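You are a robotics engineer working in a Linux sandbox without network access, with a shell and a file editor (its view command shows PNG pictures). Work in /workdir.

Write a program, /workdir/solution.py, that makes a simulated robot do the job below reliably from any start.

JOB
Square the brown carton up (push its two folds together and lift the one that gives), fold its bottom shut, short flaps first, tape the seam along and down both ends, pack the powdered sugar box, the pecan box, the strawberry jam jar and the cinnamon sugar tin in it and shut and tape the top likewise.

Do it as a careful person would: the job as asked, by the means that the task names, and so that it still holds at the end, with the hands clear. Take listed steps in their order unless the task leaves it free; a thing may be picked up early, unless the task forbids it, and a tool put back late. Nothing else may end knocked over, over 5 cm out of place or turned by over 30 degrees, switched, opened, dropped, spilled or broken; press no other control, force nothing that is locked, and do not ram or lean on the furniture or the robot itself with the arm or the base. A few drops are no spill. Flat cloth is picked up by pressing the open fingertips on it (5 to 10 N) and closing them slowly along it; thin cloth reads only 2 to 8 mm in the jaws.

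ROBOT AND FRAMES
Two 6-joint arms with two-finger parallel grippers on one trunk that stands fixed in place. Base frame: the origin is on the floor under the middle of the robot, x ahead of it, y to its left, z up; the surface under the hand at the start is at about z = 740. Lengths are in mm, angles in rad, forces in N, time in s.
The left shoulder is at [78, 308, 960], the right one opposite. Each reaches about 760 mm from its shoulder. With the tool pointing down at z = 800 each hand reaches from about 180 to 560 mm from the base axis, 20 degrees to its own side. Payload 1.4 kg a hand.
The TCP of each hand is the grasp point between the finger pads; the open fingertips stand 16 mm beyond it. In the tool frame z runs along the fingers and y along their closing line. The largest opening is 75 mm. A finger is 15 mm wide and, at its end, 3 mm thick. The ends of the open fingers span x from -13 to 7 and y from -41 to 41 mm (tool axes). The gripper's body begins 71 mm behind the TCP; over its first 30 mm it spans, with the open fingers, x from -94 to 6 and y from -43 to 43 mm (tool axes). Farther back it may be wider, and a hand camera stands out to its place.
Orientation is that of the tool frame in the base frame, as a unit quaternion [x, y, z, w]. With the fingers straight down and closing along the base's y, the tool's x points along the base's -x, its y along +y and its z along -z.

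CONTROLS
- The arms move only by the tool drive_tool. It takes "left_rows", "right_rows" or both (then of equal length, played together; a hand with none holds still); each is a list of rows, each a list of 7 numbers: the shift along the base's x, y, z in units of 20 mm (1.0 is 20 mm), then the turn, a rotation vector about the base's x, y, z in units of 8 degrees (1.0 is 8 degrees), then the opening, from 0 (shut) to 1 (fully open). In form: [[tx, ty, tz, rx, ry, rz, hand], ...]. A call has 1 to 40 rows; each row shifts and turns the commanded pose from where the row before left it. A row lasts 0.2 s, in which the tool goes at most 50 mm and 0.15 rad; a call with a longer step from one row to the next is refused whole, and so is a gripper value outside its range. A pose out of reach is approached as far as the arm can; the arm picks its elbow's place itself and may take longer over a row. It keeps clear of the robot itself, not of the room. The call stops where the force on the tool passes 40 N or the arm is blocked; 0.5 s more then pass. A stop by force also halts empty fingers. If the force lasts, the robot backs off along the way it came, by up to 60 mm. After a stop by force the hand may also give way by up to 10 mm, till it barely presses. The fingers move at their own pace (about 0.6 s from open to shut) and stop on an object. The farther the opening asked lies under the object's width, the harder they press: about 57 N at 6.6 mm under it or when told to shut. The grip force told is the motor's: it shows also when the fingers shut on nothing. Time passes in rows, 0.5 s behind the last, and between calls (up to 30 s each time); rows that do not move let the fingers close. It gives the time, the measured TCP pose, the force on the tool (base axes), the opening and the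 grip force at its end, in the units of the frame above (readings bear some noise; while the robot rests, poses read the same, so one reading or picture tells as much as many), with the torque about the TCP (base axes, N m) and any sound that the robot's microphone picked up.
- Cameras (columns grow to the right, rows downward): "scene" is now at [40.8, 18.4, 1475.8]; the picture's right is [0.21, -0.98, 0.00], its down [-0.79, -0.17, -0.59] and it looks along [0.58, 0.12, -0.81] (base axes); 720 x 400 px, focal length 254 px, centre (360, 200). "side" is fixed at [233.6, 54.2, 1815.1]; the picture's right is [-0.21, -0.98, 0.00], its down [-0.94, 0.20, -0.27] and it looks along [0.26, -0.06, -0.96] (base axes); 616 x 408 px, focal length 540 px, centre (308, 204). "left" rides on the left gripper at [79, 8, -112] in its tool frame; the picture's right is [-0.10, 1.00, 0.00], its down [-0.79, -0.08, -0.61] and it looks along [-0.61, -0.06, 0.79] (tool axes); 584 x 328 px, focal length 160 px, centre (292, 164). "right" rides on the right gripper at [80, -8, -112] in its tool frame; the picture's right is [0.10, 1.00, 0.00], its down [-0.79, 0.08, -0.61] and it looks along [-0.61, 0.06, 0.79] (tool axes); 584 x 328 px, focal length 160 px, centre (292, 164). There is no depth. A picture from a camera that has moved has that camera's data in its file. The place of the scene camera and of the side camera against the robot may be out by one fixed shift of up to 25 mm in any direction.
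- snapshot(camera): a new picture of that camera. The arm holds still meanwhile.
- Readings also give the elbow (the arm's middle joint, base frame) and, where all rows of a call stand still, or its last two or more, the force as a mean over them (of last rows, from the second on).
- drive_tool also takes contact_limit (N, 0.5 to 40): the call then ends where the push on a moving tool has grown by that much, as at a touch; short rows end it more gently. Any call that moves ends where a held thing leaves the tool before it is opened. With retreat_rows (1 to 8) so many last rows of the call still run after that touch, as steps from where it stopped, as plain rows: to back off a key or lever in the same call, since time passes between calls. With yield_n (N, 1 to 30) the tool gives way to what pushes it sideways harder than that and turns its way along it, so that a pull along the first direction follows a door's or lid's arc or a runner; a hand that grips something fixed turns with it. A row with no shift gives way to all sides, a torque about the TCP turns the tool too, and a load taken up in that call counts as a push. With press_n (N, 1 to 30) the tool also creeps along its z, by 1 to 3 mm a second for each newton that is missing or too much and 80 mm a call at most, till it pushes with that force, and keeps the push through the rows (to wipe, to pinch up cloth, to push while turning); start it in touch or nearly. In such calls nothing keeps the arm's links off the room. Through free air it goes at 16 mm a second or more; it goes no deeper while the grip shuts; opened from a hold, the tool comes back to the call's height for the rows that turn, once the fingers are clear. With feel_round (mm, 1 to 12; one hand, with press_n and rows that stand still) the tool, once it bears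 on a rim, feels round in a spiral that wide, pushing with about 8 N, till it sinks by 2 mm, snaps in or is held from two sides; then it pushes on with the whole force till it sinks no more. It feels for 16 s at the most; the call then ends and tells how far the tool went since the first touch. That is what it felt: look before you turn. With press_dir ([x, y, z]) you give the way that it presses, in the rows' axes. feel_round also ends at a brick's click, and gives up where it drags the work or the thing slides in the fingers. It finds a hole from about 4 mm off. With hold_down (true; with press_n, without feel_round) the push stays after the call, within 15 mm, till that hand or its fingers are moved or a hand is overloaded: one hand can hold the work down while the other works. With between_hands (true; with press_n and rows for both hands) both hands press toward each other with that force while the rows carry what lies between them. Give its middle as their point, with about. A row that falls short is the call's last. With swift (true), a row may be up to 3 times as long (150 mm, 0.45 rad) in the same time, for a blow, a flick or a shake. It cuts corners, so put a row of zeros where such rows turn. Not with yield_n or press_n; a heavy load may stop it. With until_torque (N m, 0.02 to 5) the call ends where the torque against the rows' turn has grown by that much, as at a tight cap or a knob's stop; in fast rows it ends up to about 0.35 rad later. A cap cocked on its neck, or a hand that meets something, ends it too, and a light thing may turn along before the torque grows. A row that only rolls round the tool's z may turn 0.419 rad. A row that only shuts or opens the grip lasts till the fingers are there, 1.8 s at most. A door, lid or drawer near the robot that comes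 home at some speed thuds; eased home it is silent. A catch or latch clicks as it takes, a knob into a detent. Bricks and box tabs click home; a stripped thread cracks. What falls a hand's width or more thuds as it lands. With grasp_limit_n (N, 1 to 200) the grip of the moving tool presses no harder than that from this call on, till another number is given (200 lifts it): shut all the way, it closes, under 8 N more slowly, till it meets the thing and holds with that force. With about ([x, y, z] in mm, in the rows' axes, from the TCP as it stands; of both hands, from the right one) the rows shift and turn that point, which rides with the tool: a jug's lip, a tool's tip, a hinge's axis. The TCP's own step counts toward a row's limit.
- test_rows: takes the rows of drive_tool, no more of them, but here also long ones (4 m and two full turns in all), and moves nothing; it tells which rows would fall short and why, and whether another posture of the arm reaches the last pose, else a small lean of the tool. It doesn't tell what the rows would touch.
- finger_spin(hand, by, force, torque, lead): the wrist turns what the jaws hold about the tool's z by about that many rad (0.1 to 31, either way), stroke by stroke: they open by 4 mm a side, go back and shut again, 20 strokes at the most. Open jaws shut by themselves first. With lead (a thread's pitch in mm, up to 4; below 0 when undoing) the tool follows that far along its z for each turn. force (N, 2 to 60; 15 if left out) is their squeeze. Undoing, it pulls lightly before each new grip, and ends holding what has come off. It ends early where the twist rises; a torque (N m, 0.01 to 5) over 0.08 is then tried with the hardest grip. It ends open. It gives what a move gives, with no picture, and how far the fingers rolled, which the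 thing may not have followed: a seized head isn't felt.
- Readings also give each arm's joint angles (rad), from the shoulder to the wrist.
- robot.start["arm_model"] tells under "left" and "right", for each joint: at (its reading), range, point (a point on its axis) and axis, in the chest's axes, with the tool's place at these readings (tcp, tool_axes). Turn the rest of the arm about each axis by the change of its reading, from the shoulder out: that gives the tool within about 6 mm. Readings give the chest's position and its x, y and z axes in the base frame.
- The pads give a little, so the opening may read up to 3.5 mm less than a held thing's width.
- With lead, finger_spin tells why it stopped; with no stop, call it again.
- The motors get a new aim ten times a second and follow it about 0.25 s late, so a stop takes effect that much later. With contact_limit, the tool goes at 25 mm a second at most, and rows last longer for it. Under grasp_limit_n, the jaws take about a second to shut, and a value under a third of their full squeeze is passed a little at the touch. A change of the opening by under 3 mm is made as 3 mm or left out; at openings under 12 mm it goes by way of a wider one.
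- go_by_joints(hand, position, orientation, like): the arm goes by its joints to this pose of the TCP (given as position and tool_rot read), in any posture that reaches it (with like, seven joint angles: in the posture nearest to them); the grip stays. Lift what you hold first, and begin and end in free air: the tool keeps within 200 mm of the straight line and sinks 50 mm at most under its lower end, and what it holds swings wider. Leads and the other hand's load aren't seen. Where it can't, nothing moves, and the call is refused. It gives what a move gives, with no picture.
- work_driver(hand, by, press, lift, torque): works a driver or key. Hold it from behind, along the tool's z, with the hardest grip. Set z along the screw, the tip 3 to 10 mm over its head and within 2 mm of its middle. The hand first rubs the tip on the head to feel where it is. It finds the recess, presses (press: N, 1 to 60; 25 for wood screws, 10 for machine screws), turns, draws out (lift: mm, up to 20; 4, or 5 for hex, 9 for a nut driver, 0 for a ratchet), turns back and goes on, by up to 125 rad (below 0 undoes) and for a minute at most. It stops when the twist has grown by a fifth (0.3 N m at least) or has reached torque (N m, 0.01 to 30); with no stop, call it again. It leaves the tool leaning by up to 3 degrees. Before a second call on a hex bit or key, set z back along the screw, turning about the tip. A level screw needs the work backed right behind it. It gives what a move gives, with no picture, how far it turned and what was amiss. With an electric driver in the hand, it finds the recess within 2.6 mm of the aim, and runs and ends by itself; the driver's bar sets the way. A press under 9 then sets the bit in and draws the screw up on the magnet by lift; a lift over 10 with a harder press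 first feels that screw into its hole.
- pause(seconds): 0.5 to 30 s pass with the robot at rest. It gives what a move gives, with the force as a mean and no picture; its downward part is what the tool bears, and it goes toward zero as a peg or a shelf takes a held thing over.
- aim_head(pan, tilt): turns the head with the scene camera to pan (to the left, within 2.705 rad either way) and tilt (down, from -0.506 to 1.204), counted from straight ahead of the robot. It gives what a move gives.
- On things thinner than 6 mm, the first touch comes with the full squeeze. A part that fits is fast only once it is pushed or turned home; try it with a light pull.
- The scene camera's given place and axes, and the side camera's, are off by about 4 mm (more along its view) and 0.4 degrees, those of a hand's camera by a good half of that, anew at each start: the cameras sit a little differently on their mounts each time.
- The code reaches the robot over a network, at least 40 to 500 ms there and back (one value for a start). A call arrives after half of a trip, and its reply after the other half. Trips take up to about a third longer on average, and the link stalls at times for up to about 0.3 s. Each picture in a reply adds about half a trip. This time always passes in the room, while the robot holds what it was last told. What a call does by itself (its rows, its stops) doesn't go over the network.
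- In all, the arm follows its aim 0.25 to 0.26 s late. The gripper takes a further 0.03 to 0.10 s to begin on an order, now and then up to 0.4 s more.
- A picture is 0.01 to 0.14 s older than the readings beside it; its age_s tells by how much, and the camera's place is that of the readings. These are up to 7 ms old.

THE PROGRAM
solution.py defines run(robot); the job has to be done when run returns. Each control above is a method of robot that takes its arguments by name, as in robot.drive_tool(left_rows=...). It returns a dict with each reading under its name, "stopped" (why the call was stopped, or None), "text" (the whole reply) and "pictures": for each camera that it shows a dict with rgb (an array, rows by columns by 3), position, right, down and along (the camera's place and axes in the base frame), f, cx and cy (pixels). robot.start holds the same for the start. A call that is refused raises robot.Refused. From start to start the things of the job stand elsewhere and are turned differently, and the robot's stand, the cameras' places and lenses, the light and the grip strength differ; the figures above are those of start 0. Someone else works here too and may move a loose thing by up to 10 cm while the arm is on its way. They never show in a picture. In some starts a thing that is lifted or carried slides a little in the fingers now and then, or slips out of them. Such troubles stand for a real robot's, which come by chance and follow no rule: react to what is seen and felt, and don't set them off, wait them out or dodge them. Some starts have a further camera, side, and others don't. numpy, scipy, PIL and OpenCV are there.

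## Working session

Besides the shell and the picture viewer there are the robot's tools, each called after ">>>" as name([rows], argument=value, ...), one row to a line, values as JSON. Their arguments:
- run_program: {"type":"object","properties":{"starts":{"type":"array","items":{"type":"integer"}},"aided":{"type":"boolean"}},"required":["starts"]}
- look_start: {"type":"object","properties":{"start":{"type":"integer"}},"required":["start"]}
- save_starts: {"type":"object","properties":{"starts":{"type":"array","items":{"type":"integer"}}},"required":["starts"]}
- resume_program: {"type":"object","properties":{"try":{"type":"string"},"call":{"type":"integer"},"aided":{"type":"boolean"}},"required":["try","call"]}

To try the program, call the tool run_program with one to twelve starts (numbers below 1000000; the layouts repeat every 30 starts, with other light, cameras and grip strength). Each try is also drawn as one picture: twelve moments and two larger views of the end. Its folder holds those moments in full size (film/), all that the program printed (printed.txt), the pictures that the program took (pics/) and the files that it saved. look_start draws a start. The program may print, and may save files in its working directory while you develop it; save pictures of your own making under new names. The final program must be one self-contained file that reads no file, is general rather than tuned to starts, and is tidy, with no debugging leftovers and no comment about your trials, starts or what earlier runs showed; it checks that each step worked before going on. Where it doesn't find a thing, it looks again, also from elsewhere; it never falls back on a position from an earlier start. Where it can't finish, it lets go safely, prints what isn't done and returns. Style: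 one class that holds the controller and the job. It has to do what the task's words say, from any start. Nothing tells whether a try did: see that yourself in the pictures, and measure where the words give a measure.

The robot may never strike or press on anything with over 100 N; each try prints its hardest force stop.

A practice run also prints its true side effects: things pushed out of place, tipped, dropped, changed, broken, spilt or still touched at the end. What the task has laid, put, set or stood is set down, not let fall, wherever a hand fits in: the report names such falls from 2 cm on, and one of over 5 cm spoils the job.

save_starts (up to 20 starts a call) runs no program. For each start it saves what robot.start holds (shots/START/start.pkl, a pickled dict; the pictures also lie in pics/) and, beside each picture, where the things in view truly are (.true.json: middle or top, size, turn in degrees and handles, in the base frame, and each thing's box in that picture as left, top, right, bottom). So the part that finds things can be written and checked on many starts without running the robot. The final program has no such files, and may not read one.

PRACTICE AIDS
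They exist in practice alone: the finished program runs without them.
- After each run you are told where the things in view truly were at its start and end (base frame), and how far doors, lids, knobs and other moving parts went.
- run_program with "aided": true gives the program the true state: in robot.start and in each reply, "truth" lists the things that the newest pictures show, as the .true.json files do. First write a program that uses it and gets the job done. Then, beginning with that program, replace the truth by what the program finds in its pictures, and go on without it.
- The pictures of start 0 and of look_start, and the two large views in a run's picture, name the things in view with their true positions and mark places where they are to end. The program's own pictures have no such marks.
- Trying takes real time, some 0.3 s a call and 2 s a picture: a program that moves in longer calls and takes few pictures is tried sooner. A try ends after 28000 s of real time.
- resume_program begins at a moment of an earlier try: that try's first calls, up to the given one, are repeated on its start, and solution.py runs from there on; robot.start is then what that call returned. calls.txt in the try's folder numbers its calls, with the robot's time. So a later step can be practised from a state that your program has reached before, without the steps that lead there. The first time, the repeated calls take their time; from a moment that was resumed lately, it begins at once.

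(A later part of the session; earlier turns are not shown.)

```bash
cd /workdir; ls; ls dev tools runs | head -150
```

```text
dev
pics
runs
shots
solution.py
start0
tools
view
dev:
an1.py
an2.py
an3.py
an4.py
an5.py
e0.py
e1.py
e10.py
e11.py
e12.py
e13.py
e14.py
e15.py
e16.py
e17.py
e18.py
e19.py
e2.py
e20.py
e21.py
e22.py
e23.py
e24.py
e25.py
e3.py
e4.py
e5.py
e6.py
e7.py
e8.py
e9.py
fl.py
geo.py
gun.py
lib0.py
lib1.py
resume.pkl
tru.py
vis0.py

runs:
003_start0
004_start0
005_start0
005_start1
006_start0
007_start0
008_start0
009_start0
010_start0
011_start23
011_start9
012_start0
013_start0
014_start0
015_start0
016_start0
017_start0
018_start0
019_start0
020_start0
021_start0
022_start0
023_start0
024_start0
025_start0
026_start0
027_start0
028_start0
029_start0
030_start0
031_start0
032_start0
033_start0
034_start0
035_start0
036_start0
037_start0
038_start0
039_start0
040_start0
041_start0
042_start0
043_start0
044_start0
045_start0
046_start0
047_start0
048_start0
049_start0
050_start0
051_start0
052_start0
052_start45
052_start7
053_start0
054_start0
055_start0
056_start0
057_start0
058_start0
059_start0
060_start0
061_start0
062_start0
063_start0

tools:
crop.py
dry.py
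kin.py
last.py
mk.sh
res.py
sheet.py
v.py
```

```bash
cd /workdir; cat dev/lib1.py
```

```text
import numpy as np, time, json, os, pickle, sys
from scipy.spatial.transform import Rotation as Rot
np.set_printoptions(precision=1, suppress=True, linewidth=170)
def unit(v):
    v=np.asarray(v,float); return v/np.linalg.norm(v)
def frame(z,x):
    z=unit(z); x=np.asarray(x,float); x=unit(x-z*(x@z)); return np.c_[x,np.cross(z,x),z]
def Rz(d):
    c,s=np.cos(np.radians(d)),np.sin(np.radians(d)); return np.array([[c,-s,0],[s,c,0],[0,0,1]])
def Ry(d):
    c,s=np.cos(np.radians(d)),np.sin(np.radians(d)); return np.array([[c,0,s],[0,1,0],[-s,0,c]])
def Rx(d):
    c,s=np.cos(np.radians(d)),np.sin(np.radians(d)); return np.array([[1,0,0],[0,c,-s],[0,s,c]])
def rv(R): return Rot.from_matrix(R).as_rotvec()
def rm(w): return Rot.from_rotvec(w).as_matrix()
def V(*a): return np.array(a,float)
UP=V(0,0,1)
DOWN=frame([0,0,-1],[-1,0,0])
LO=np.array([-148,-88,2,-88,-88,-118.]); HI=np.array([148,118,168,88,88,118.])
T0=np.array([[0,0,1],[0,1,0],[-1,0,0.]])
FR=np.array([0.36,0.98,1.05,1.3,1.05,0.8])
HS=('left','right')
KP=np.array([80,80,80,10,10,10.])
def base(h): return np.array([60,300 if h=='left' else -300,960.])
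def ik(h,p,R):
    W=np.asarray(p,float)-166.3*R[:,2]-44*R[:,0]-base(h)
    q1=np.degrees(np.arctan2(W[1],W[0])); M=Rz(-q1)@R@T0.T
    z=M[:,0]; q5=np.degrees(np.arcsin(np.clip(z[1],-1,1))); ph=np.degrees(np.arctan2(-z[2],z[0]))
    if ph<-120: ph+=360
    N=Rz(-q5)@Ry(-ph)@M; q6=np.degrees(np.arctan2(N[2,1],N[1,1]))
    r=np.hypot(W[0],W[1])-20-74*np.cos(np.radians(ph)); hh=W[2]+74*np.sin(np.radians(ph))
    d=np.hypot(r,hh); a,b=264,252.3
    c=(d*d-a*a-b*b)/(2*a*b)
    e=np.arccos(np.clip(c,-1,1)); q2=np.degrees(np.arctan2(r,hh)-np.arctan2(b*np.sin(e),a+b*np.cos(e)))
    q3=np.degrees(e)+13.76; q4=ph-(q2+q3-90)
    q=np.array([q1,q2,q3,q4,q5,q6])
    return q,min((q-LO).min(),(HI-q).min(),np.degrees(e)-10-max(0,d-a-b))
def fk(h,q,full=False):
    R=Rz(q[0]); P=[base(h)+R@[20,0,0]]
    R=R@Ry(q[1]); P.append(P[-1]+R@[0,0,264]); R=R@Ry(q[2]-90); P.append(P[-1]+R@[245,0,60])
    R=R@Ry(q[3]); P.append(P[-1]+R@[74,0,0]); R=R@Rz(q[4])@Rx(q[5])@T0
    p=P[-1]+R@[44,0,166.3]
    return (p,R,P) if full else (p,R)
def jac(h,q):
    p,R=fk(h,q); J=np.zeros((6,6))
    for j in range(6):
        d=np.zeros(6); d[j]=0.01; p2,R2=fk(h,q+d)
        J[:3,j]=(p2-p)/1000/np.radians(0.01); J[3:,j]=rv(R2@R.T)/np.radians(0.01)
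    return J
def lever(h,q):
    p,R,P=fk(h,q,True); ax=Rz(q[0])[:,1]
    M=[((P[0]+P[1])/2,1.3),((P[1]+P[2])/2,1.0),((P[2]+P[3])/2,0.5),(p+R@V(-40,0,-115),1.0)]
    return V(0,*[sum(m*np.cross(c-P[j],-UP)@ax for c,m in M[j:])/1000 for j in range(3)],0,0)
def fric(h,q,tau=0):
    L=lever(h,q)
    return V(.33,.77,.26,1.23,1,.89)+V(0,.95,1.45,2.25,0,0)*np.abs(L-tau/9.8),V(0,-.35*L[1],-.1,0,0,0)
def tool(az,tilt,camaz=None,cam=None):
    """tool pointing down, leaning by tilt toward azimuth az; camera side toward camaz"""
    z=Rz(az)@V(np.sin(np.radians(tilt)),0,-np.cos(np.radians(tilt)))
    if cam is not None: return frame(z,cam)
    return rm(np.radians(tilt)*(Rz(az)@V(0,-1,0)))@frame(-UP,Rz(camaz)@V(1,0,0))
def tip(p,R,off=(-3,0,16)): return (np.asarray(p,float)-R@np.array(off,float),R)
CAMP={'left':np.array([79,8,-112.]),'right':np.array([80,-8,-112.])}
class B:
    def __init__(s,robot):
        s.r=robot; s.last=robot.start; s.quiet=False
        if os.path.exists('/workdir/dev/resume.pkl') and robot.start['t']>0:
            st=pickle.load(open('/workdir/dev/resume.pkl','rb')); s.__dict__.update(st); s.n0=st['n']
            if 'v2' not in s.mem: s.fr={h:np.sign(s.fr[h]) for h in HS}; s.load={h:np.zeros(6) for h in HS}
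        else:
            s.qd={h:s.q(h) for h in HS}; s.cmd={h:s.pose(h) for h in HS}
            s.fr={h:np.zeros(6) for h in HS}; s.load={h:np.zeros(6) for h in HS}
            s.grip={h:min(1,s.last[h+'_grip_width']/75) for h in HS}; s.n=0; s.mem={}
        s.F=s.mem.setdefault('F',{h:np.zeros(3) for h in HS})
        s.states={}; s.mem['v2']=1; s.ff=s.mem.setdefault('ff',{h:np.zeros(6) for h in HS})
    def call(s,name,**kw):
        r=getattr(s.r,name)(**kw); s.n+=1
        if 'left_position' in r: s.last=r
        else: s.last={**s.last,**{k:v for k,v in r.items() if k in('truth','pictures')}}
        return r
    def save(s):
        s.states[s.n]=pickle.loads(pickle.dumps({k:getattr(s,k) for k in ('qd','cmd','fr','load','grip','n','mem')}))
        pickle.dump(s.states,open('states.pkl','wb'))
    def pose(s,h):
        return np.array(s.last[h+'_position'],float), Rot.from_quat(s.last[h+'_tool_rot']).as_matrix()
    def q(s,h):
        j=np.degrees(s.last[h+'_joint angles']); g=-1 if h=='left' else 1
        return V(g*j[0],j[1],j[3],j[4],-g*(j[5]-90),g*j[6])
    def aim(s,h): return fk(h,s.qd[h])
    def show(s,tag,hs=HS):
        s.save()
        if s.quiet and not s.last['stopped']: return
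        for h in hs:
            p,R=s.pose(h); a=s.aim(h)
            print(f"#{s.n} {tag} {h[0]} t{s.last['t']:.0f} p",p,'e',p-a[0],'dq',s.q(h)-s.qd[h],'F',np.array(s.last[h+'_ft_force']),'w',s.last[h+'_grip_width'],s.last['stopped'] or '')
        for l in s.last['text'].split('\n'):
            if not l.startswith(('t:','left_','right_','chest','head','left joints','right joints','stop')): print('   >>',l[:250])
    def play(s,tag,paths,G={},hold=0,F={},**kw):
        rows={}
        for h,path in paths.items():
            p0,R0=s.cmd[h]; rr=[]; g=float(G.get(h,s.grip[h]))
            F0=s.F[h]; F1=np.array(F.get(h,F0),float); s.F[h]=F1
            for i,q in enumerate(path):
                Fi=F0+(F1-F0)*(i+1)/len(path); ff=np.zeros(6)
                W=s.mem.get('W'+h)
                if Fi.any() or W:
                    Rq=fk(h,q)[1]; w=np.r_[Fi,np.cross(Rq@s.mem.get('at'+h,V(0,0,0)),Fi)/1000]
                    if W: w=w+np.r_[UP*W[0],np.cross(Rq@W[1],UP*W[0])/1000]
                    ff=np.degrees(jac(h,q).T@w/KP)
                s.fr[h]=np.clip(s.fr[h]+(q-s.qd[h]+0.3*(ff-s.ff[h]))/0.12,-1,1); s.ff[h]=ff
                s.load[h]=s.load[h]*np.exp(-np.abs(q-s.qd[h])/2); s.qd[h]=q; f,sag=fric(h,q,np.radians(ff)*KP)
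                p,R=fk(h,np.clip(q+s.fr[h]*f+sag+s.load[h]+ff,LO+[0,0,16,.5,.5,.5],HI-.5))
                d=p-p0; w=rv(R@R0.T); k=min(1,49/(np.linalg.norm(d)+1e-9),0.148/(np.linalg.norm(w)+1e-9)); d*=k; w*=k
                rr.append([*map(float,d/20),*map(float,np.degrees(w)/8),g]); p0,R0=p0+d,rm(w)@R0
            rows[h+'_rows']=rr+[[0,0,0,0,0,0,g]]*hold; s.cmd[h]=(p0,R0); s.grip[h]=g
        N=len(next(iter(rows.values())))
        for k in range(0,N,40):
            s.call('drive_tool',**{a:b[k:k+40] for a,b in rows.items()},**kw)
            if s.last['stopped'] and 'left the tool' in s.last['stopped']:
                print('   ..',tag,s.last['stopped'][:40],[s.pose(h)[0]-s.aim(h)[0] for h in HS])
                import re; i=k+int(re.search(r'row (\d+)',s.last['stopped']).group(1))-1
                for h in HS: s.cmd[h]=s.pose(h)
                n=len(next(iter(paths.values())))-min(i,N-hold-1)
                return s.play(tag,{h:[paths[h][-n]]*2+paths[h][-n:] if h in paths else [s.qd[h]]*(n+2) for h in HS},{},hold,{},**kw)
            if s.last['stopped'] or 'out of reach' in s.last['text']:
                for h in paths: s.cmd[h]=s.pose(h); s.qd[h]=s.q(h); s.fr[h]=np.zeros(6); s.F[h]=np.zeros(3)
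                break
        s.show(tag,list(paths)); return s.last
    def go(s,tag='',step=25,ang=0.09,n=None,hold=1,joint=False,**kw):
        """targets: pose or list of poses"""
        T={h:kw.pop(h) for h in HS if h in kw}
        G={h:kw.pop('g'+h[0]) for h in HS if 'g'+h[0] in kw}
        F={h:kw.pop('f'+h[0]) for h in HS if 'f'+h[0] in kw}
        for h in [*G,*F]:
            if h not in T: T[h]=s.aim(h)
        T={h:(t if isinstance(t,list) else [t]) for h,t in T.items()}
        K=max(len(t) for t in T.values())
        cur={h:s.aim(h) for h in T}; out={h:[] for h in T}
        for k in range(K):
            nx={}
            for h,t in T.items():
                p,R=t[min(k,len(t)-1)]; nx[h]=(np.array(p,float),cur[h][1] if R is None else R)
            def path(h,n):
                (p0,R0),(p,R)=cur[h],nx[h]; us=np.arange(1,n+1)/n
                if joint:
                    a,b=ik(h,p0,R0)[0],ik(h,p,R)[0]; return [fk(h,a+(b-a)*u) for u in us]
                w=rv(R@R0.T); return [(p0+(p-p0)*u,rm(w*u)@R0) for u in us]
            m=n or 1
            if n is None:
                for h in T:
                    P=[cur[h]]+path(h,6)
                    for a,b in zip(P,P[1:]): m=max(m,int(np.ceil(6*max(np.linalg.norm(a[0]-b[0])/step,np.linalg.norm(rv(b[1]@a[1].T))/ang)-1e-6)))
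            for h in T:
                q,mg=ik(h,*nx[h])
                if mg<0: print('   !! unreachable',tag,h,nx[h][0],q,mg)
                out[h]+=[ik(h,*x)[0] for x in path(h,m)]
            cur=nx
        return s.play(tag,out,G,hold,F,**kw)
    def settle(s,tag,*hs,tol=2,k=3):
        for i in range(k):
            todo=[h for h in hs if np.linalg.norm(s.pose(h)[0]-s.aim(h)[0])>tol or np.abs(s.q(h)-s.qd[h]).max()>0.7]
            if not todo: break
            for h in todo:
                e=np.clip(s.qd[h],LO+1,HI-1)-s.q(h); big=np.abs(e)>0.15; same=e*s.fr[h]>0.9*np.abs(e)
                s.load[h]=np.where(big,np.where(same,s.load[h]+e,0),s.load[h]); s.fr[h]=np.where(big,np.sign(e),s.fr[h])
            qq=s.quiet; s.quiet=True
            s.play(tag,{h:[s.qd[h]] for h in todo},hold=2); s.quiet=qq
        s.show(tag+'*',hs)
    def snap(s,*cs):
        for c in cs: r=s.call('snapshot',camera=c)
        s.save(); return r
    def truth(s): return {t['name'].replace('brown carton ','').replace('brown ',''):t for t in s.last['truth']}
    def state(s,tag=''):
        T=s.truth(); c=T.get('carton'); i=T.get('inside')
        print('   ~',tag,'C',c and (c['centre'],c['yaw'],c['tilt']),'I',i and i['top'],' '.join(f"{''.join(w[:1] for w in n.split()) if 'wall' in n else n[0]+n.split()[1][0].upper()}={t['now']:g}" for n,t in sorted(T.items(),key=lambda x:x[0].split()[1:]+[x[0]]) if 'now' in t))
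    def tipz(s,h):
        p,R=s.pose(h); return (p+R@V(-3,0,16))[2]-740
def look(h,pos,at,up):
    a=unit(V(*at)-V(*pos)); Rc=frame(a,up); s=1 if h=='right' else -1
    Rt=Rc@frame(V(-0.61,0.06*s,0.79),V(0.79,-0.08*s,0.61)).T
    return V(*pos)-Rt@CAMP[h],Rt
def lookat(h,pos,at,zmin=800,leads=(15,25)):
    best=None; pos=V(*pos); d=unit(V(*at)-pos); u0=unit(np.cross(d,V(0.01,0.02,1)))
    for a in range(0,360,15):
        for lead in leads:
            up=rm(d*np.radians(a))@u0
            p,R=look(h,pos,pos+d*np.cos(np.radians(lead))-up*np.sin(np.radians(lead)),up); m=ik(h,p,R)[1]
            m=min(m,(min((p+R@V(*x))[2] for x in [(0,0,16),(-94,60,-71),(-94,-60,-71),(95,0,-112)])-zmin)/2)
            if best is None or m>best[0]: best=(m,p,R)
    if best[0]<0: print('  !! lookat',best[0])
    return best[1:]
```

```bash
cd /workdir; cat dev/tru.py dev/fl.py dev/gun.py dev/e24.py dev/e25.py
```

```text
from scipy.optimize import least_squares
def sd(a): return np.sin(np.radians(a))
def cd(a): return np.cos(np.radians(a))
def AZ(a): return V(cd(a),sd(a),0)
def azof(v): return np.degrees(np.arctan2(v[1],v[0]))
def carton(b,snap=('scene',),show=True):
    """true pose: origin = front wall centre, R columns X,Y,Z; theta"""
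    if snap: b.snap(*snap)
    T=b.truth(); th=b.mem.get('th',2.)
    for k,f in (('left wall',lambda v:v),('right wall',lambda v:v),('back wall',lambda v:180-v)):
        if k in T: th=f(T[k]['now']); break
    u=V(cd(th),0,sd(th)); n=V(-sd(th),0,cd(th))
    W={'front':V(0,0,0),'left':V(-100,0,1.9)+70*u+1.9*n,'right':V(100,0,1.9)+70*u-1.9*n,'back':V(0,0,3.8)+140*u}
    M=[];Q=[]
    if 'carton' in T and T['carton']['size'][2]<10: M.append(V(0,0,0)); Q.append(T['carton']['centre'])
    for w,c in W.items():
        if w+' wall' in T: M.append(c); Q.append(T[w+' wall']['centre'])
        for e,s in(('bottom',-1),('top',1)):
            t=T.get(f'{w} {e} flap')
            if t: M.append(c+V(0,s*(55.6 if w in('front','back') else 51.8),0)); Q.append(t['pivot'])
    M=np.array(M);Q=np.array(Q,float)
    R=Rot.align_vectors(Q-Q.mean(0),M-M.mean(0))[0].as_matrix(); O=Q.mean(0)-R@M.mean(0)
    b.mem['th']=th; c=O+R@(V(0,0,1.9)+70*u)
    fl=' '.join(f"{n[0]}{n.split()[1][0].upper()}={t['now']:.0f}" for n,t in sorted(T.items(),key=lambda x:x[0].split()[1:]+[x[0]]) if 'flap' in n and abs(t['now'])>1.5)
    if show: print(f"   ~#{b.n} th {th:.0f} c",c,f"Xaz {azof(R[:,0]):.0f} up",(R[2]*100).round(),fl,f'res{np.abs(M@R.T+O-Q).max():.0f}',[k for k in T if 'tape' in k and 'gun' not in k] or '')
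    return O,R,th,c
def margin(h,poses): return min(ik(h,*x)[1] for x in poses)
HAND=np.array([(x,y*s,z) for s in(1,-1) for x,y,z in [(-3,41,16),(6,43,-71),(-94,43,-71),(-94,43,-101),(95,15,-110),(95,15,-135),(-10,35,-166),(-78,35,-166),(-44,45,-200)]],float)
def turn_path(c0,R0,c1,R1,n=6):
    w=rv(R1@R0.T); out=[]
    for u in np.linspace(0,1,n+1):
        R=rm(w*u)@R0; c=c0+(c1-c0)*u
        c[2]=740+np.abs(R[2])@V(104,127,74)+8; out.append((c,R))
    return [(c0,R0)]+out+[(c1,R1)]
def squeeze_grip(h,path,show=True):
    c0,R0=path[0]; X=R0[:,0]*np.sign(-R0[1,0]); s=1 if h=='left' else -1; fw=np.cross(UP,X); best=[]
    for al in (20,25,30,37,44):
        for be in range(-10,100,10):
            r=fw*cd(be)-UP*sd(be); z=s*X*cd(al)+r*sd(al)
            for cs in ((1,-1) if al<=30 else (-1,)):
                p,R=tip(c0-s*X*104,frame(z,cs*r),(-12,0,16) if cs==1 else (6,0,16))
                loc=(R0.T@(p-c0),R0.T@R); P=[(c+Rc@loc[0],Rc@loc[1]) for c,Rc in path]
                zm=min((p+HAND[2:9].tolist()@R.T)[:,2].min() for p,R in P); zm=min(zm,min((p+HAND[11:]@R.T)[:,2].min() for p,R in P))
                best.append((min(margin(h,P),(zm-750)/2),al,be,cs,margin(h,P),zm,loc))
    best.sort(key=lambda x:-x[0])
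    if show: print('   grip',h,[np.round(x[1:6]).tolist() for x in best[:5]])
    return best[0][-1]
SHUT=np.array([(x,y*s,z) for s in(1,-1) for x,y,z in [(6,25,-40),(-50,25,-40),(6,65,-75),(-94,65,-75),(-94,43,-101),(95,15,-110),(95,15,-135),(-10,35,-166),(-78,35,-166),(-44,45,-200)]],float)
def pivot_poses(h,path,show=True):
    s=1 if h=='left' else -1; best=[]
    for az in range(30,111,10):
        for tilt in (40,50,60):
            for roll in range(0,360,30):
                R=tool(az,tilt,camaz=az+roll); P=[];cl=99;zm=1e9
                for c,Rc in path:
                    X=Rc[:,0]*np.sign(-Rc[1,0]); w=c-s*X*104; p,_=tip(w,R); P.append((p,R))
                    Q=p+SHUT@R.T; cl=min(cl,((Q-w)@(-s*X)).min()); zm=min(zm,Q[:,2].min())
                best.append((min(margin(h,P),(zm-790)/2,cl-8),az,tilt,roll,margin(h,P),zm,cl,P))
    best.sort(key=lambda x:-x[0])
    if show: print('   pivot',h,[np.round(x[1:7]).tolist() for x in best[:5]])
    return best[0][-1]
def force(b,h):
    """contact force on the world from joint deflection"""
    q=b.q(h); qc=ik(h,*b.cmd[h])[0]; f,sag=fric(h,q,np.radians(b.ff[h])*KP); tau=KP*np.radians(qc-q-b.load[h]-b.fr[h]*f-sag)
    J=jac(h,q)[:3]; W=1/(KP*np.radians(FR))
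    return np.linalg.lstsq((J*W).T,tau*W,rcond=None)[0]
def flip(b,c0,R0,c1,R1,F=10):
    path=turn_path(c0,R0,c1,R1); loc=squeeze_grip('left',path,False); PR=pivot_poses('right',path,False)
    PL=[(c+R@loc[0],R@loc[1]) for c,R in path]; XS=[R[:,0]*np.sign(-R[1,0]) for c,R in path]; X=XS[0]
    off=lambda x,d: (x[0]+d,x[1])
    def rep(): print('      e',[b.pose(h)[0]-b.aim(h)[0] for h in HS],'F',[force(b,h) for h in HS]); carton(b)
    b.go('over',left=off(PL[0],-X*40+UP*60),right=off(PR[0],X*40+UP*60),gl=1,gr=0,joint=True)
    b.go('dn',left=off(PL[0],-X*20),right=off(PR[0],X*20)); b.settle('s','left','right')
    b.go('in',left=PL[0],right=PR[0],step=5); rep()
    b.go('sq',fl=X*F/2,fr=-X*F/2,n=4); rep()
    b.go('sq',fl=X*F,fr=-X*F,n=4); rep()
    for i in range(1,len(path)):
        b.go('t',left=PL[i],right=PR[i],fl=XS[i]*F,fr=-XS[i]*F,step=10,ang=0.06,hold=0)
        rep()
    X=XS[-1]
    b.go('rel',left=off(PL[-1],-X*25),right=off(PR[-1],X*25),fl=(0,0,0),fr=(0,0,0),step=5); carton(b)
    b.go('away',left=off(PL[-1],-X*50+UP*40),right=off(PR[-1],X*30+UP*20+V(-40,0,0)))
def stand(b,c0,R0,c1,R1,gam=30):
    """lying box (centre c0, columns right, away, up); pinch upper near flap; near end goes up"""
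    Rt=frame(V(cd(gam),sd(gam),0),V(-sd(gam),cd(gam),0)); pt=V(-35,-113,72)
    def hand(c,R,back=0,dip=0):
        Q=rm(np.radians(dip)*np.cross(Rt[:,2],-UP))@Rt; return c+R@(pt-Q[:,2]*back),R@Q
    path=turn_path(c0,R0,c1,R1); print('   margins',[round(ik('left',*hand(c,R))[1]) for c,R in path])
    p,R=hand(c0,R0,70,12)
    b.go('over',left=(p+UP*30,R),gl=0.8,joint=True); b.go('pre',left=hand(c0,R0,50,10)); b.settle('s','left')
    b.go('in',left=hand(c0,R0,0,5),step=8); b.snap('left'); b.go('grip',gl=0,n=4); print('   w',b.last['left_grip_width']); carton(b)
    for i,(c,R) in enumerate(path[1:]):
        b.go('t',left=hand(c+UP*(12 if i<7 else 0),R),step=12,ang=0.07,hold=0)
        if i in(0,3,6,7): carton(b)
    b.go('open',gl=0.6,n=4); carton(b)
    b.go('out',left=(hand(c1,R1)[0]+UP*60-R1[:,0]*50,None)); carton(b)
def cloud(w=0):
    P=[]
    for s in (1,-1):
        for z in np.linspace(16,-71,8):
            for u in np.linspace(0,1,5):
                P.append((7+u*(-20-0.93*(16-z)),s*(w/2+3+0.2*(16-z)),z))
        for x in np.linspace(6,-94,6):
            for z in (-75,-90): P.append((x,s*62,z))
            for z in (-105,-135,-166,-200): P.append((-44+(x+44)*0.7,s*35,z))
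        for x in np.linspace(6,95,6): P+=[(x,s*(16 if x>60 else 6),-104),(x,s*(16 if x>60 else 6),-130)]
    return np.array(P,float)
def boxdist(Q,lo,hi):
    d=np.maximum(np.array(lo)-Q,Q-np.array(hi)); return np.linalg.norm(np.maximum(d,0),axis=1)+np.minimum(d.max(1),0)
DRY=False
class Box:
    def __init__(s,b,zh=918): s.b=b; s.zh=zh; s.loc()
    def loc(s):
        O,C,s.th,c=carton(s.b); s.az=azof(C[:,0]); s.c=V(*c[:2],0); s.C=Rz(s.az)
    def P(s,*x): return s.c+s.C@V(*x)
    def D(s,*x): return s.C@V(*x)
    def rep(s,*hs):
        b=s.b
        if not DRY: print('      ',*[f"{h[0]} e {s.C.T@(b.pose(h)[0]-b.aim(h)[0])} F {s.C.T@force(b,h)}" for h in hs]); carton(b)
    def arc(s,side,a,y,r=58,out=0):
        return s.P(side*(102-r*sd(a)+(4+out)*cd(a)),y,s.zh+r*cd(a)+(4+out)*sd(a))
    def ff(s,side,a,T,r=58): return -(s.D(side,0,0)*cd(a)+UP*sd(a))*T/r
    def straddle(s,side,a,w=75,**k):
        R=tool(0,np.interp(a,[30,120],[14,3]),camaz=s.az-90); off=V(-3,side*(w/2+1.5),16)
        s.b.mem['atright']=off
        return tip(s.arc(side,a,-35,**k),R,off)
    def sweep(s,h,side,pose,a0,a1,f=3.5,hold=None,r=56,da=12,H=102,ax=0,fmax=9):
        """closed-loop fold; pose(a, shift) -> tcp pose"""
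        b=s.b; a=a0; shift=top=0; n=s.D(side,0,0) if ax==0 else s.D(0,side,0); log=[]
        if hold: p0=b.pose(hold)[0]; F0=b.F[hold].copy()
        for i in range(24):
            aim=min(a1,a+da); p,R=pose(aim); F=-(n*cd(aim-5)+UP*sd(aim-5))*f
            kw={h:(p+n*shift,R),'f'+h[0]:F}
            if hold: kw['f'+hold[0]]=F0-F*V(1,1,0)
            b.go('sw',n=3,hold=0,**kw)
            if hold: u=(b.pose(hold)[0]-p0)@n; top=max(top,u); shift=u-top-4
            p,R=b.pose(h); t=p+R@b.mem['at'+h]-s.c-n*(H+shift)-UP*(s.zh+4*ax); rr=np.hypot(t@n,t[2])
            a=(np.degrees(np.arctan2(-t@n,t[2])+np.arcsin(4/max(rr,20)))+90)%360-90; lag=np.radians(aim-a)*r
            if DRY: a=aim; lag=0
            log.append(f'{a:.0f}/{rr:.0f}/{f:.1f}/{shift:.0f}')
            if a>a1-5: break
            f=np.clip(f+0.15*lag,0,fmax)
            if i%3==2 and not DRY: print('     ',*log); log=[]; carton(b)
        print('     ',*log); carton(b)
    def over(s,side,seq):
        for a,w in seq: s.b.go('a',right=s.straddle(side,a,w),gr=w/75,fr=-UP*3.5*sd(a),step=4)
        s.rep('right')
    def release(s,side):
        b=s.b
        b.go('rel',right=s.straddle(side,140,42),gr=42/75,fr=-UP*2,step=6); b.go('rel',right=s.straddle(side,117,54,r=54),gr=54/75,fr=(0,0,0),step=6)
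        b.go('rel',right=(b.aim('right')[0]+UP*65,None),step=10); s.rep('right')
    def larc(s,side,a,x,r=54,out=0):
        return s.P(x,side*(72-r*sd(a)+(3.5+out)*cd(a)),s.zh+4+r*cd(a)+(3.5+out)*sd(a))
    def pinch(s,side,a,back=0,lift=0):
        Q=Rx(side*a); R=s.C@Q@tool(0,82,camaz=180)
        return s.P(-88-back,side*72,s.zh+4+lift)+s.C@Q@V(0,0,50),R
    def roll(s,side,D):
        b=s.b; b.mem['atleft']=V(0,0,0)
        b.go('pre',left=s.pinch(side,0,55),gl=0.5); b.go('in',left=s.pinch(side,0),step=12); b.go('grip',gl=0,n=4); s.rep('left')
        b.go('load',fl=-UP*D,n=2,hold=0)
        for k in ((12,25,38),(50,62,74)):
            b.go('roll',left=[s.pinch(side,a) for a in k],ang=0.08); s.rep('left')
    def press(s,y,z,w):
        R=tool(s.az+60,8,camaz=s.az-25); s.b.mem['atright']=V(-3,0,16)
        return tip(s.P(74,y,s.zh+6+z),R)
    def unpinch(s,side):
        b=s.b
        b.go('open',left=s.pinch(side,72,0,3),gl=16/75,fl=(0,0,0),n=4); b.go('out',left=s.pinch(side,72,50,3),step=10)
    def longs(s):
        b=s.b
        b.go('up',right=(b.aim('right')[0]+UP*(s.zh+102-b.aim('right')[0][2]),tool(s.az+90,20,camaz=s.az-90)),gr=0)
        s.roll(1,4.5); s.loc()
        b.go('over',right=s.press(20,50,0)); b.go('on',right=s.press(20,14,0),step=10); b.go('pr',fr=-UP*5,n=2); s.rep('right')
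        s.unpinch(1); b.go('pr',right=s.press(20,0,0),fr=-UP*11,n=4); s.rep('right'); s.loc()
        s.roll(-1,1.5)
        b.go('rise',right=s.press(18,26,0),fr=-UP*5,n=5); s.rep('right')
        b.go('spread',right=s.press(0,26,0),gr=40/75,n=6); b.go('on',right=s.press(0,14,0),fr=-UP*10,n=4); s.rep('right')
        s.unpinch(-1); b.go('pr',right=s.press(0,0,0),fr=-UP*18,n=4); s.rep('right'); s.loc()
    def keep(s,z):
        s.b.mem['atleft']=V(7,0,16); return tip(s.P(-58,0,s.zh+6+z),tool(s.az,45,camaz=s.az+180),V(7,0,16))
    def handover(s):
        b=s.b
        b.go('over',left=(s.keep(40)[0]+s.D(-30,0,0),s.keep(0)[1]),gl=30/75); b.go('on',left=[s.keep(20),s.keep(0)],step=10)
        b.go('swap',fl=-UP*7,fr=-UP*11,n=3); b.go('swap',fl=-UP*13,fr=(0,0,0),n=3); s.rep('left','right')
        b.go('up',right=s.press(0,50,0),step=12); s.rep('left')
ROLLER=V(143,-52,29)
class Gun:
    def __init__(s,b,lean=0,hx=-70):
        s.b=b; s.Rg=Ry(-lean)@frame(-UP,V(1,0,0)); s.pg=V(hx,-17,29)
    def tl(s,x): return s.Rg.T@(V(*x)-s.pg)
    def fetch(s,O,yaw):
        b=s.b; O=V(O[0],O[1],740); p=O+Rz(yaw)@s.pg
        while ik('right',p,Rz(yaw)@s.Rg)[0][5]>114 or ik('right',p,Rz(yaw)@s.Rg)[0][5]<-114: yaw+=1
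        R=Rz(yaw)@s.Rg; b.mem['gunpose']=(p,R); print('   gun yaw',yaw,ik('right',p,R))
        b.go('up',right=(p+V(-20,20,170),R),joint=True,gr=1,fr=(0,0,0)); b.go('dn',right=[(p+UP*60,R),(p,R)],step=15); b.settle('s','right')
        b.go('grip',gr=0,n=4); b.mem['Wright']=(5.0,s.tl((20,-5,25))); b.mem['atright']=s.tl(ROLLER)
        b.go('lift',right=(p+V(-10,10,150),R),step=12)
    def at(s,K,X,z,psi,y=0):
        gx=-UP*cd(psi)-K.D(1,0,0)*sd(psi); G=frame(-K.D(0,1,0),gx); R=G@s.Rg
        return K.P(X,y,z)-R@s.tl(ROLLER),R
def run(robot):
    b=B(robot); b.quiet=True; K=Box(b); P,D=K.P,K.D; g=Gun(b); top=924
    b.go('hold',fl=-UP*7,n=4); K.rep('left')
    b.go('away',right=[(b.aim('right')[0]+UP*30+D(40,0,0),None),(V(450,-470,1000),tool(-25,25,camaz=-130))])
    g.fetch((509,-581),13)
    b.go('carry',right=[(V(440,-520,1020),tool(10,40,cam=V(0,1,0))),g.at(K,190,top+10,25)],joint=True); K.loc()
    def ro(t):
        if DRY: return
        p,R=b.pose('right'); print('   ',t,'roller',K.C.T@(p+R@g.tl(ROLLER)-K.c)-UP*top,b.last['stopped'] or '')
    b.go('pre',right=g.at(K,135,top-50,30)); b.settle('s','right'); ro('pre'); b.snap('right')
    b.go('in',right=g.at(K,115,top-50,30),step=6); b.go('pr',fr=D(-4,0,0),n=3,hold=3); ro('pr'); carton(b)
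    b.go('up',right=g.at(K,115,top-10,30),step=5); ro('up'); carton(b)
    b.go('c1',right=g.at(K,112,top+8,28),fr=D(-3,0,-4),step=4); ro('c1')
    b.go('c2',right=g.at(K,95,top+11,22),fr=D(-1,0,-8),step=4); ro('c2'); carton(b)
    b.go('al',right=g.at(K,30,top+11,10),step=6); ro('al'); carton(b); b.snap('right','left')
    print([k for k in b.truth()])
def run(robot):
    b=B(robot); b.quiet=True; K=Box(b); P,D=K.P,K.D; g=Gun(b); top=924
    def ro(t):
        if DRY: return
        p,R=b.pose('right'); print('   ',t,'roller',K.C.T@(p+R@g.tl(ROLLER)-K.c)-UP*top,b.last['stopped'] or '')
    p,R=b.aim('left'); b.go('off',fl=(0,0,0),n=3); b.go('off',left=(p+D(-40,0,30),R)); carton(b)
    b.go('park',left=[(P(-170,60,980),R),lookat('left',(450,110,930),(396,-136,890),zmin=830)],joint=True); b.snap('left')
    b.go('al',right=[g.at(K,-40,top+11,-15),g.at(K,-95,top+11,-45)],step=6); ro('al'); carton(b); b.snap('left')
    b.go('c',right=g.at(K,-112,top+7,-55),fr=D(0,0,-3),step=4); ro('c')
    b.go('c',right=g.at(K,-120,top-5,-55),fr=D(0,0,-1),step=4); ro('c'); carton(b)
    b.go('dn',right=g.at(K,-113,top-25,-55),fr=D(1.5,0,-1),step=4); ro('dn'); carton(b)
    b.go('dn',right=g.at(K,-110,top-55,-55),fr=D(2,0,-1),step=4); ro('dn'); carton(b); b.snap('left')
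    for psi in (-42,-30):
        b.go('cut',right=g.at(K,-110,top-55,psi),ang=0.05); ro('cut'); carton(b); b.snap('left')
    b.go('away',right=g.at(K,-160,top-55,-30),fr=(0,0,0),step=6); ro('away'); carton(b); b.snap('left')
    print([k for k in b.truth()])
```

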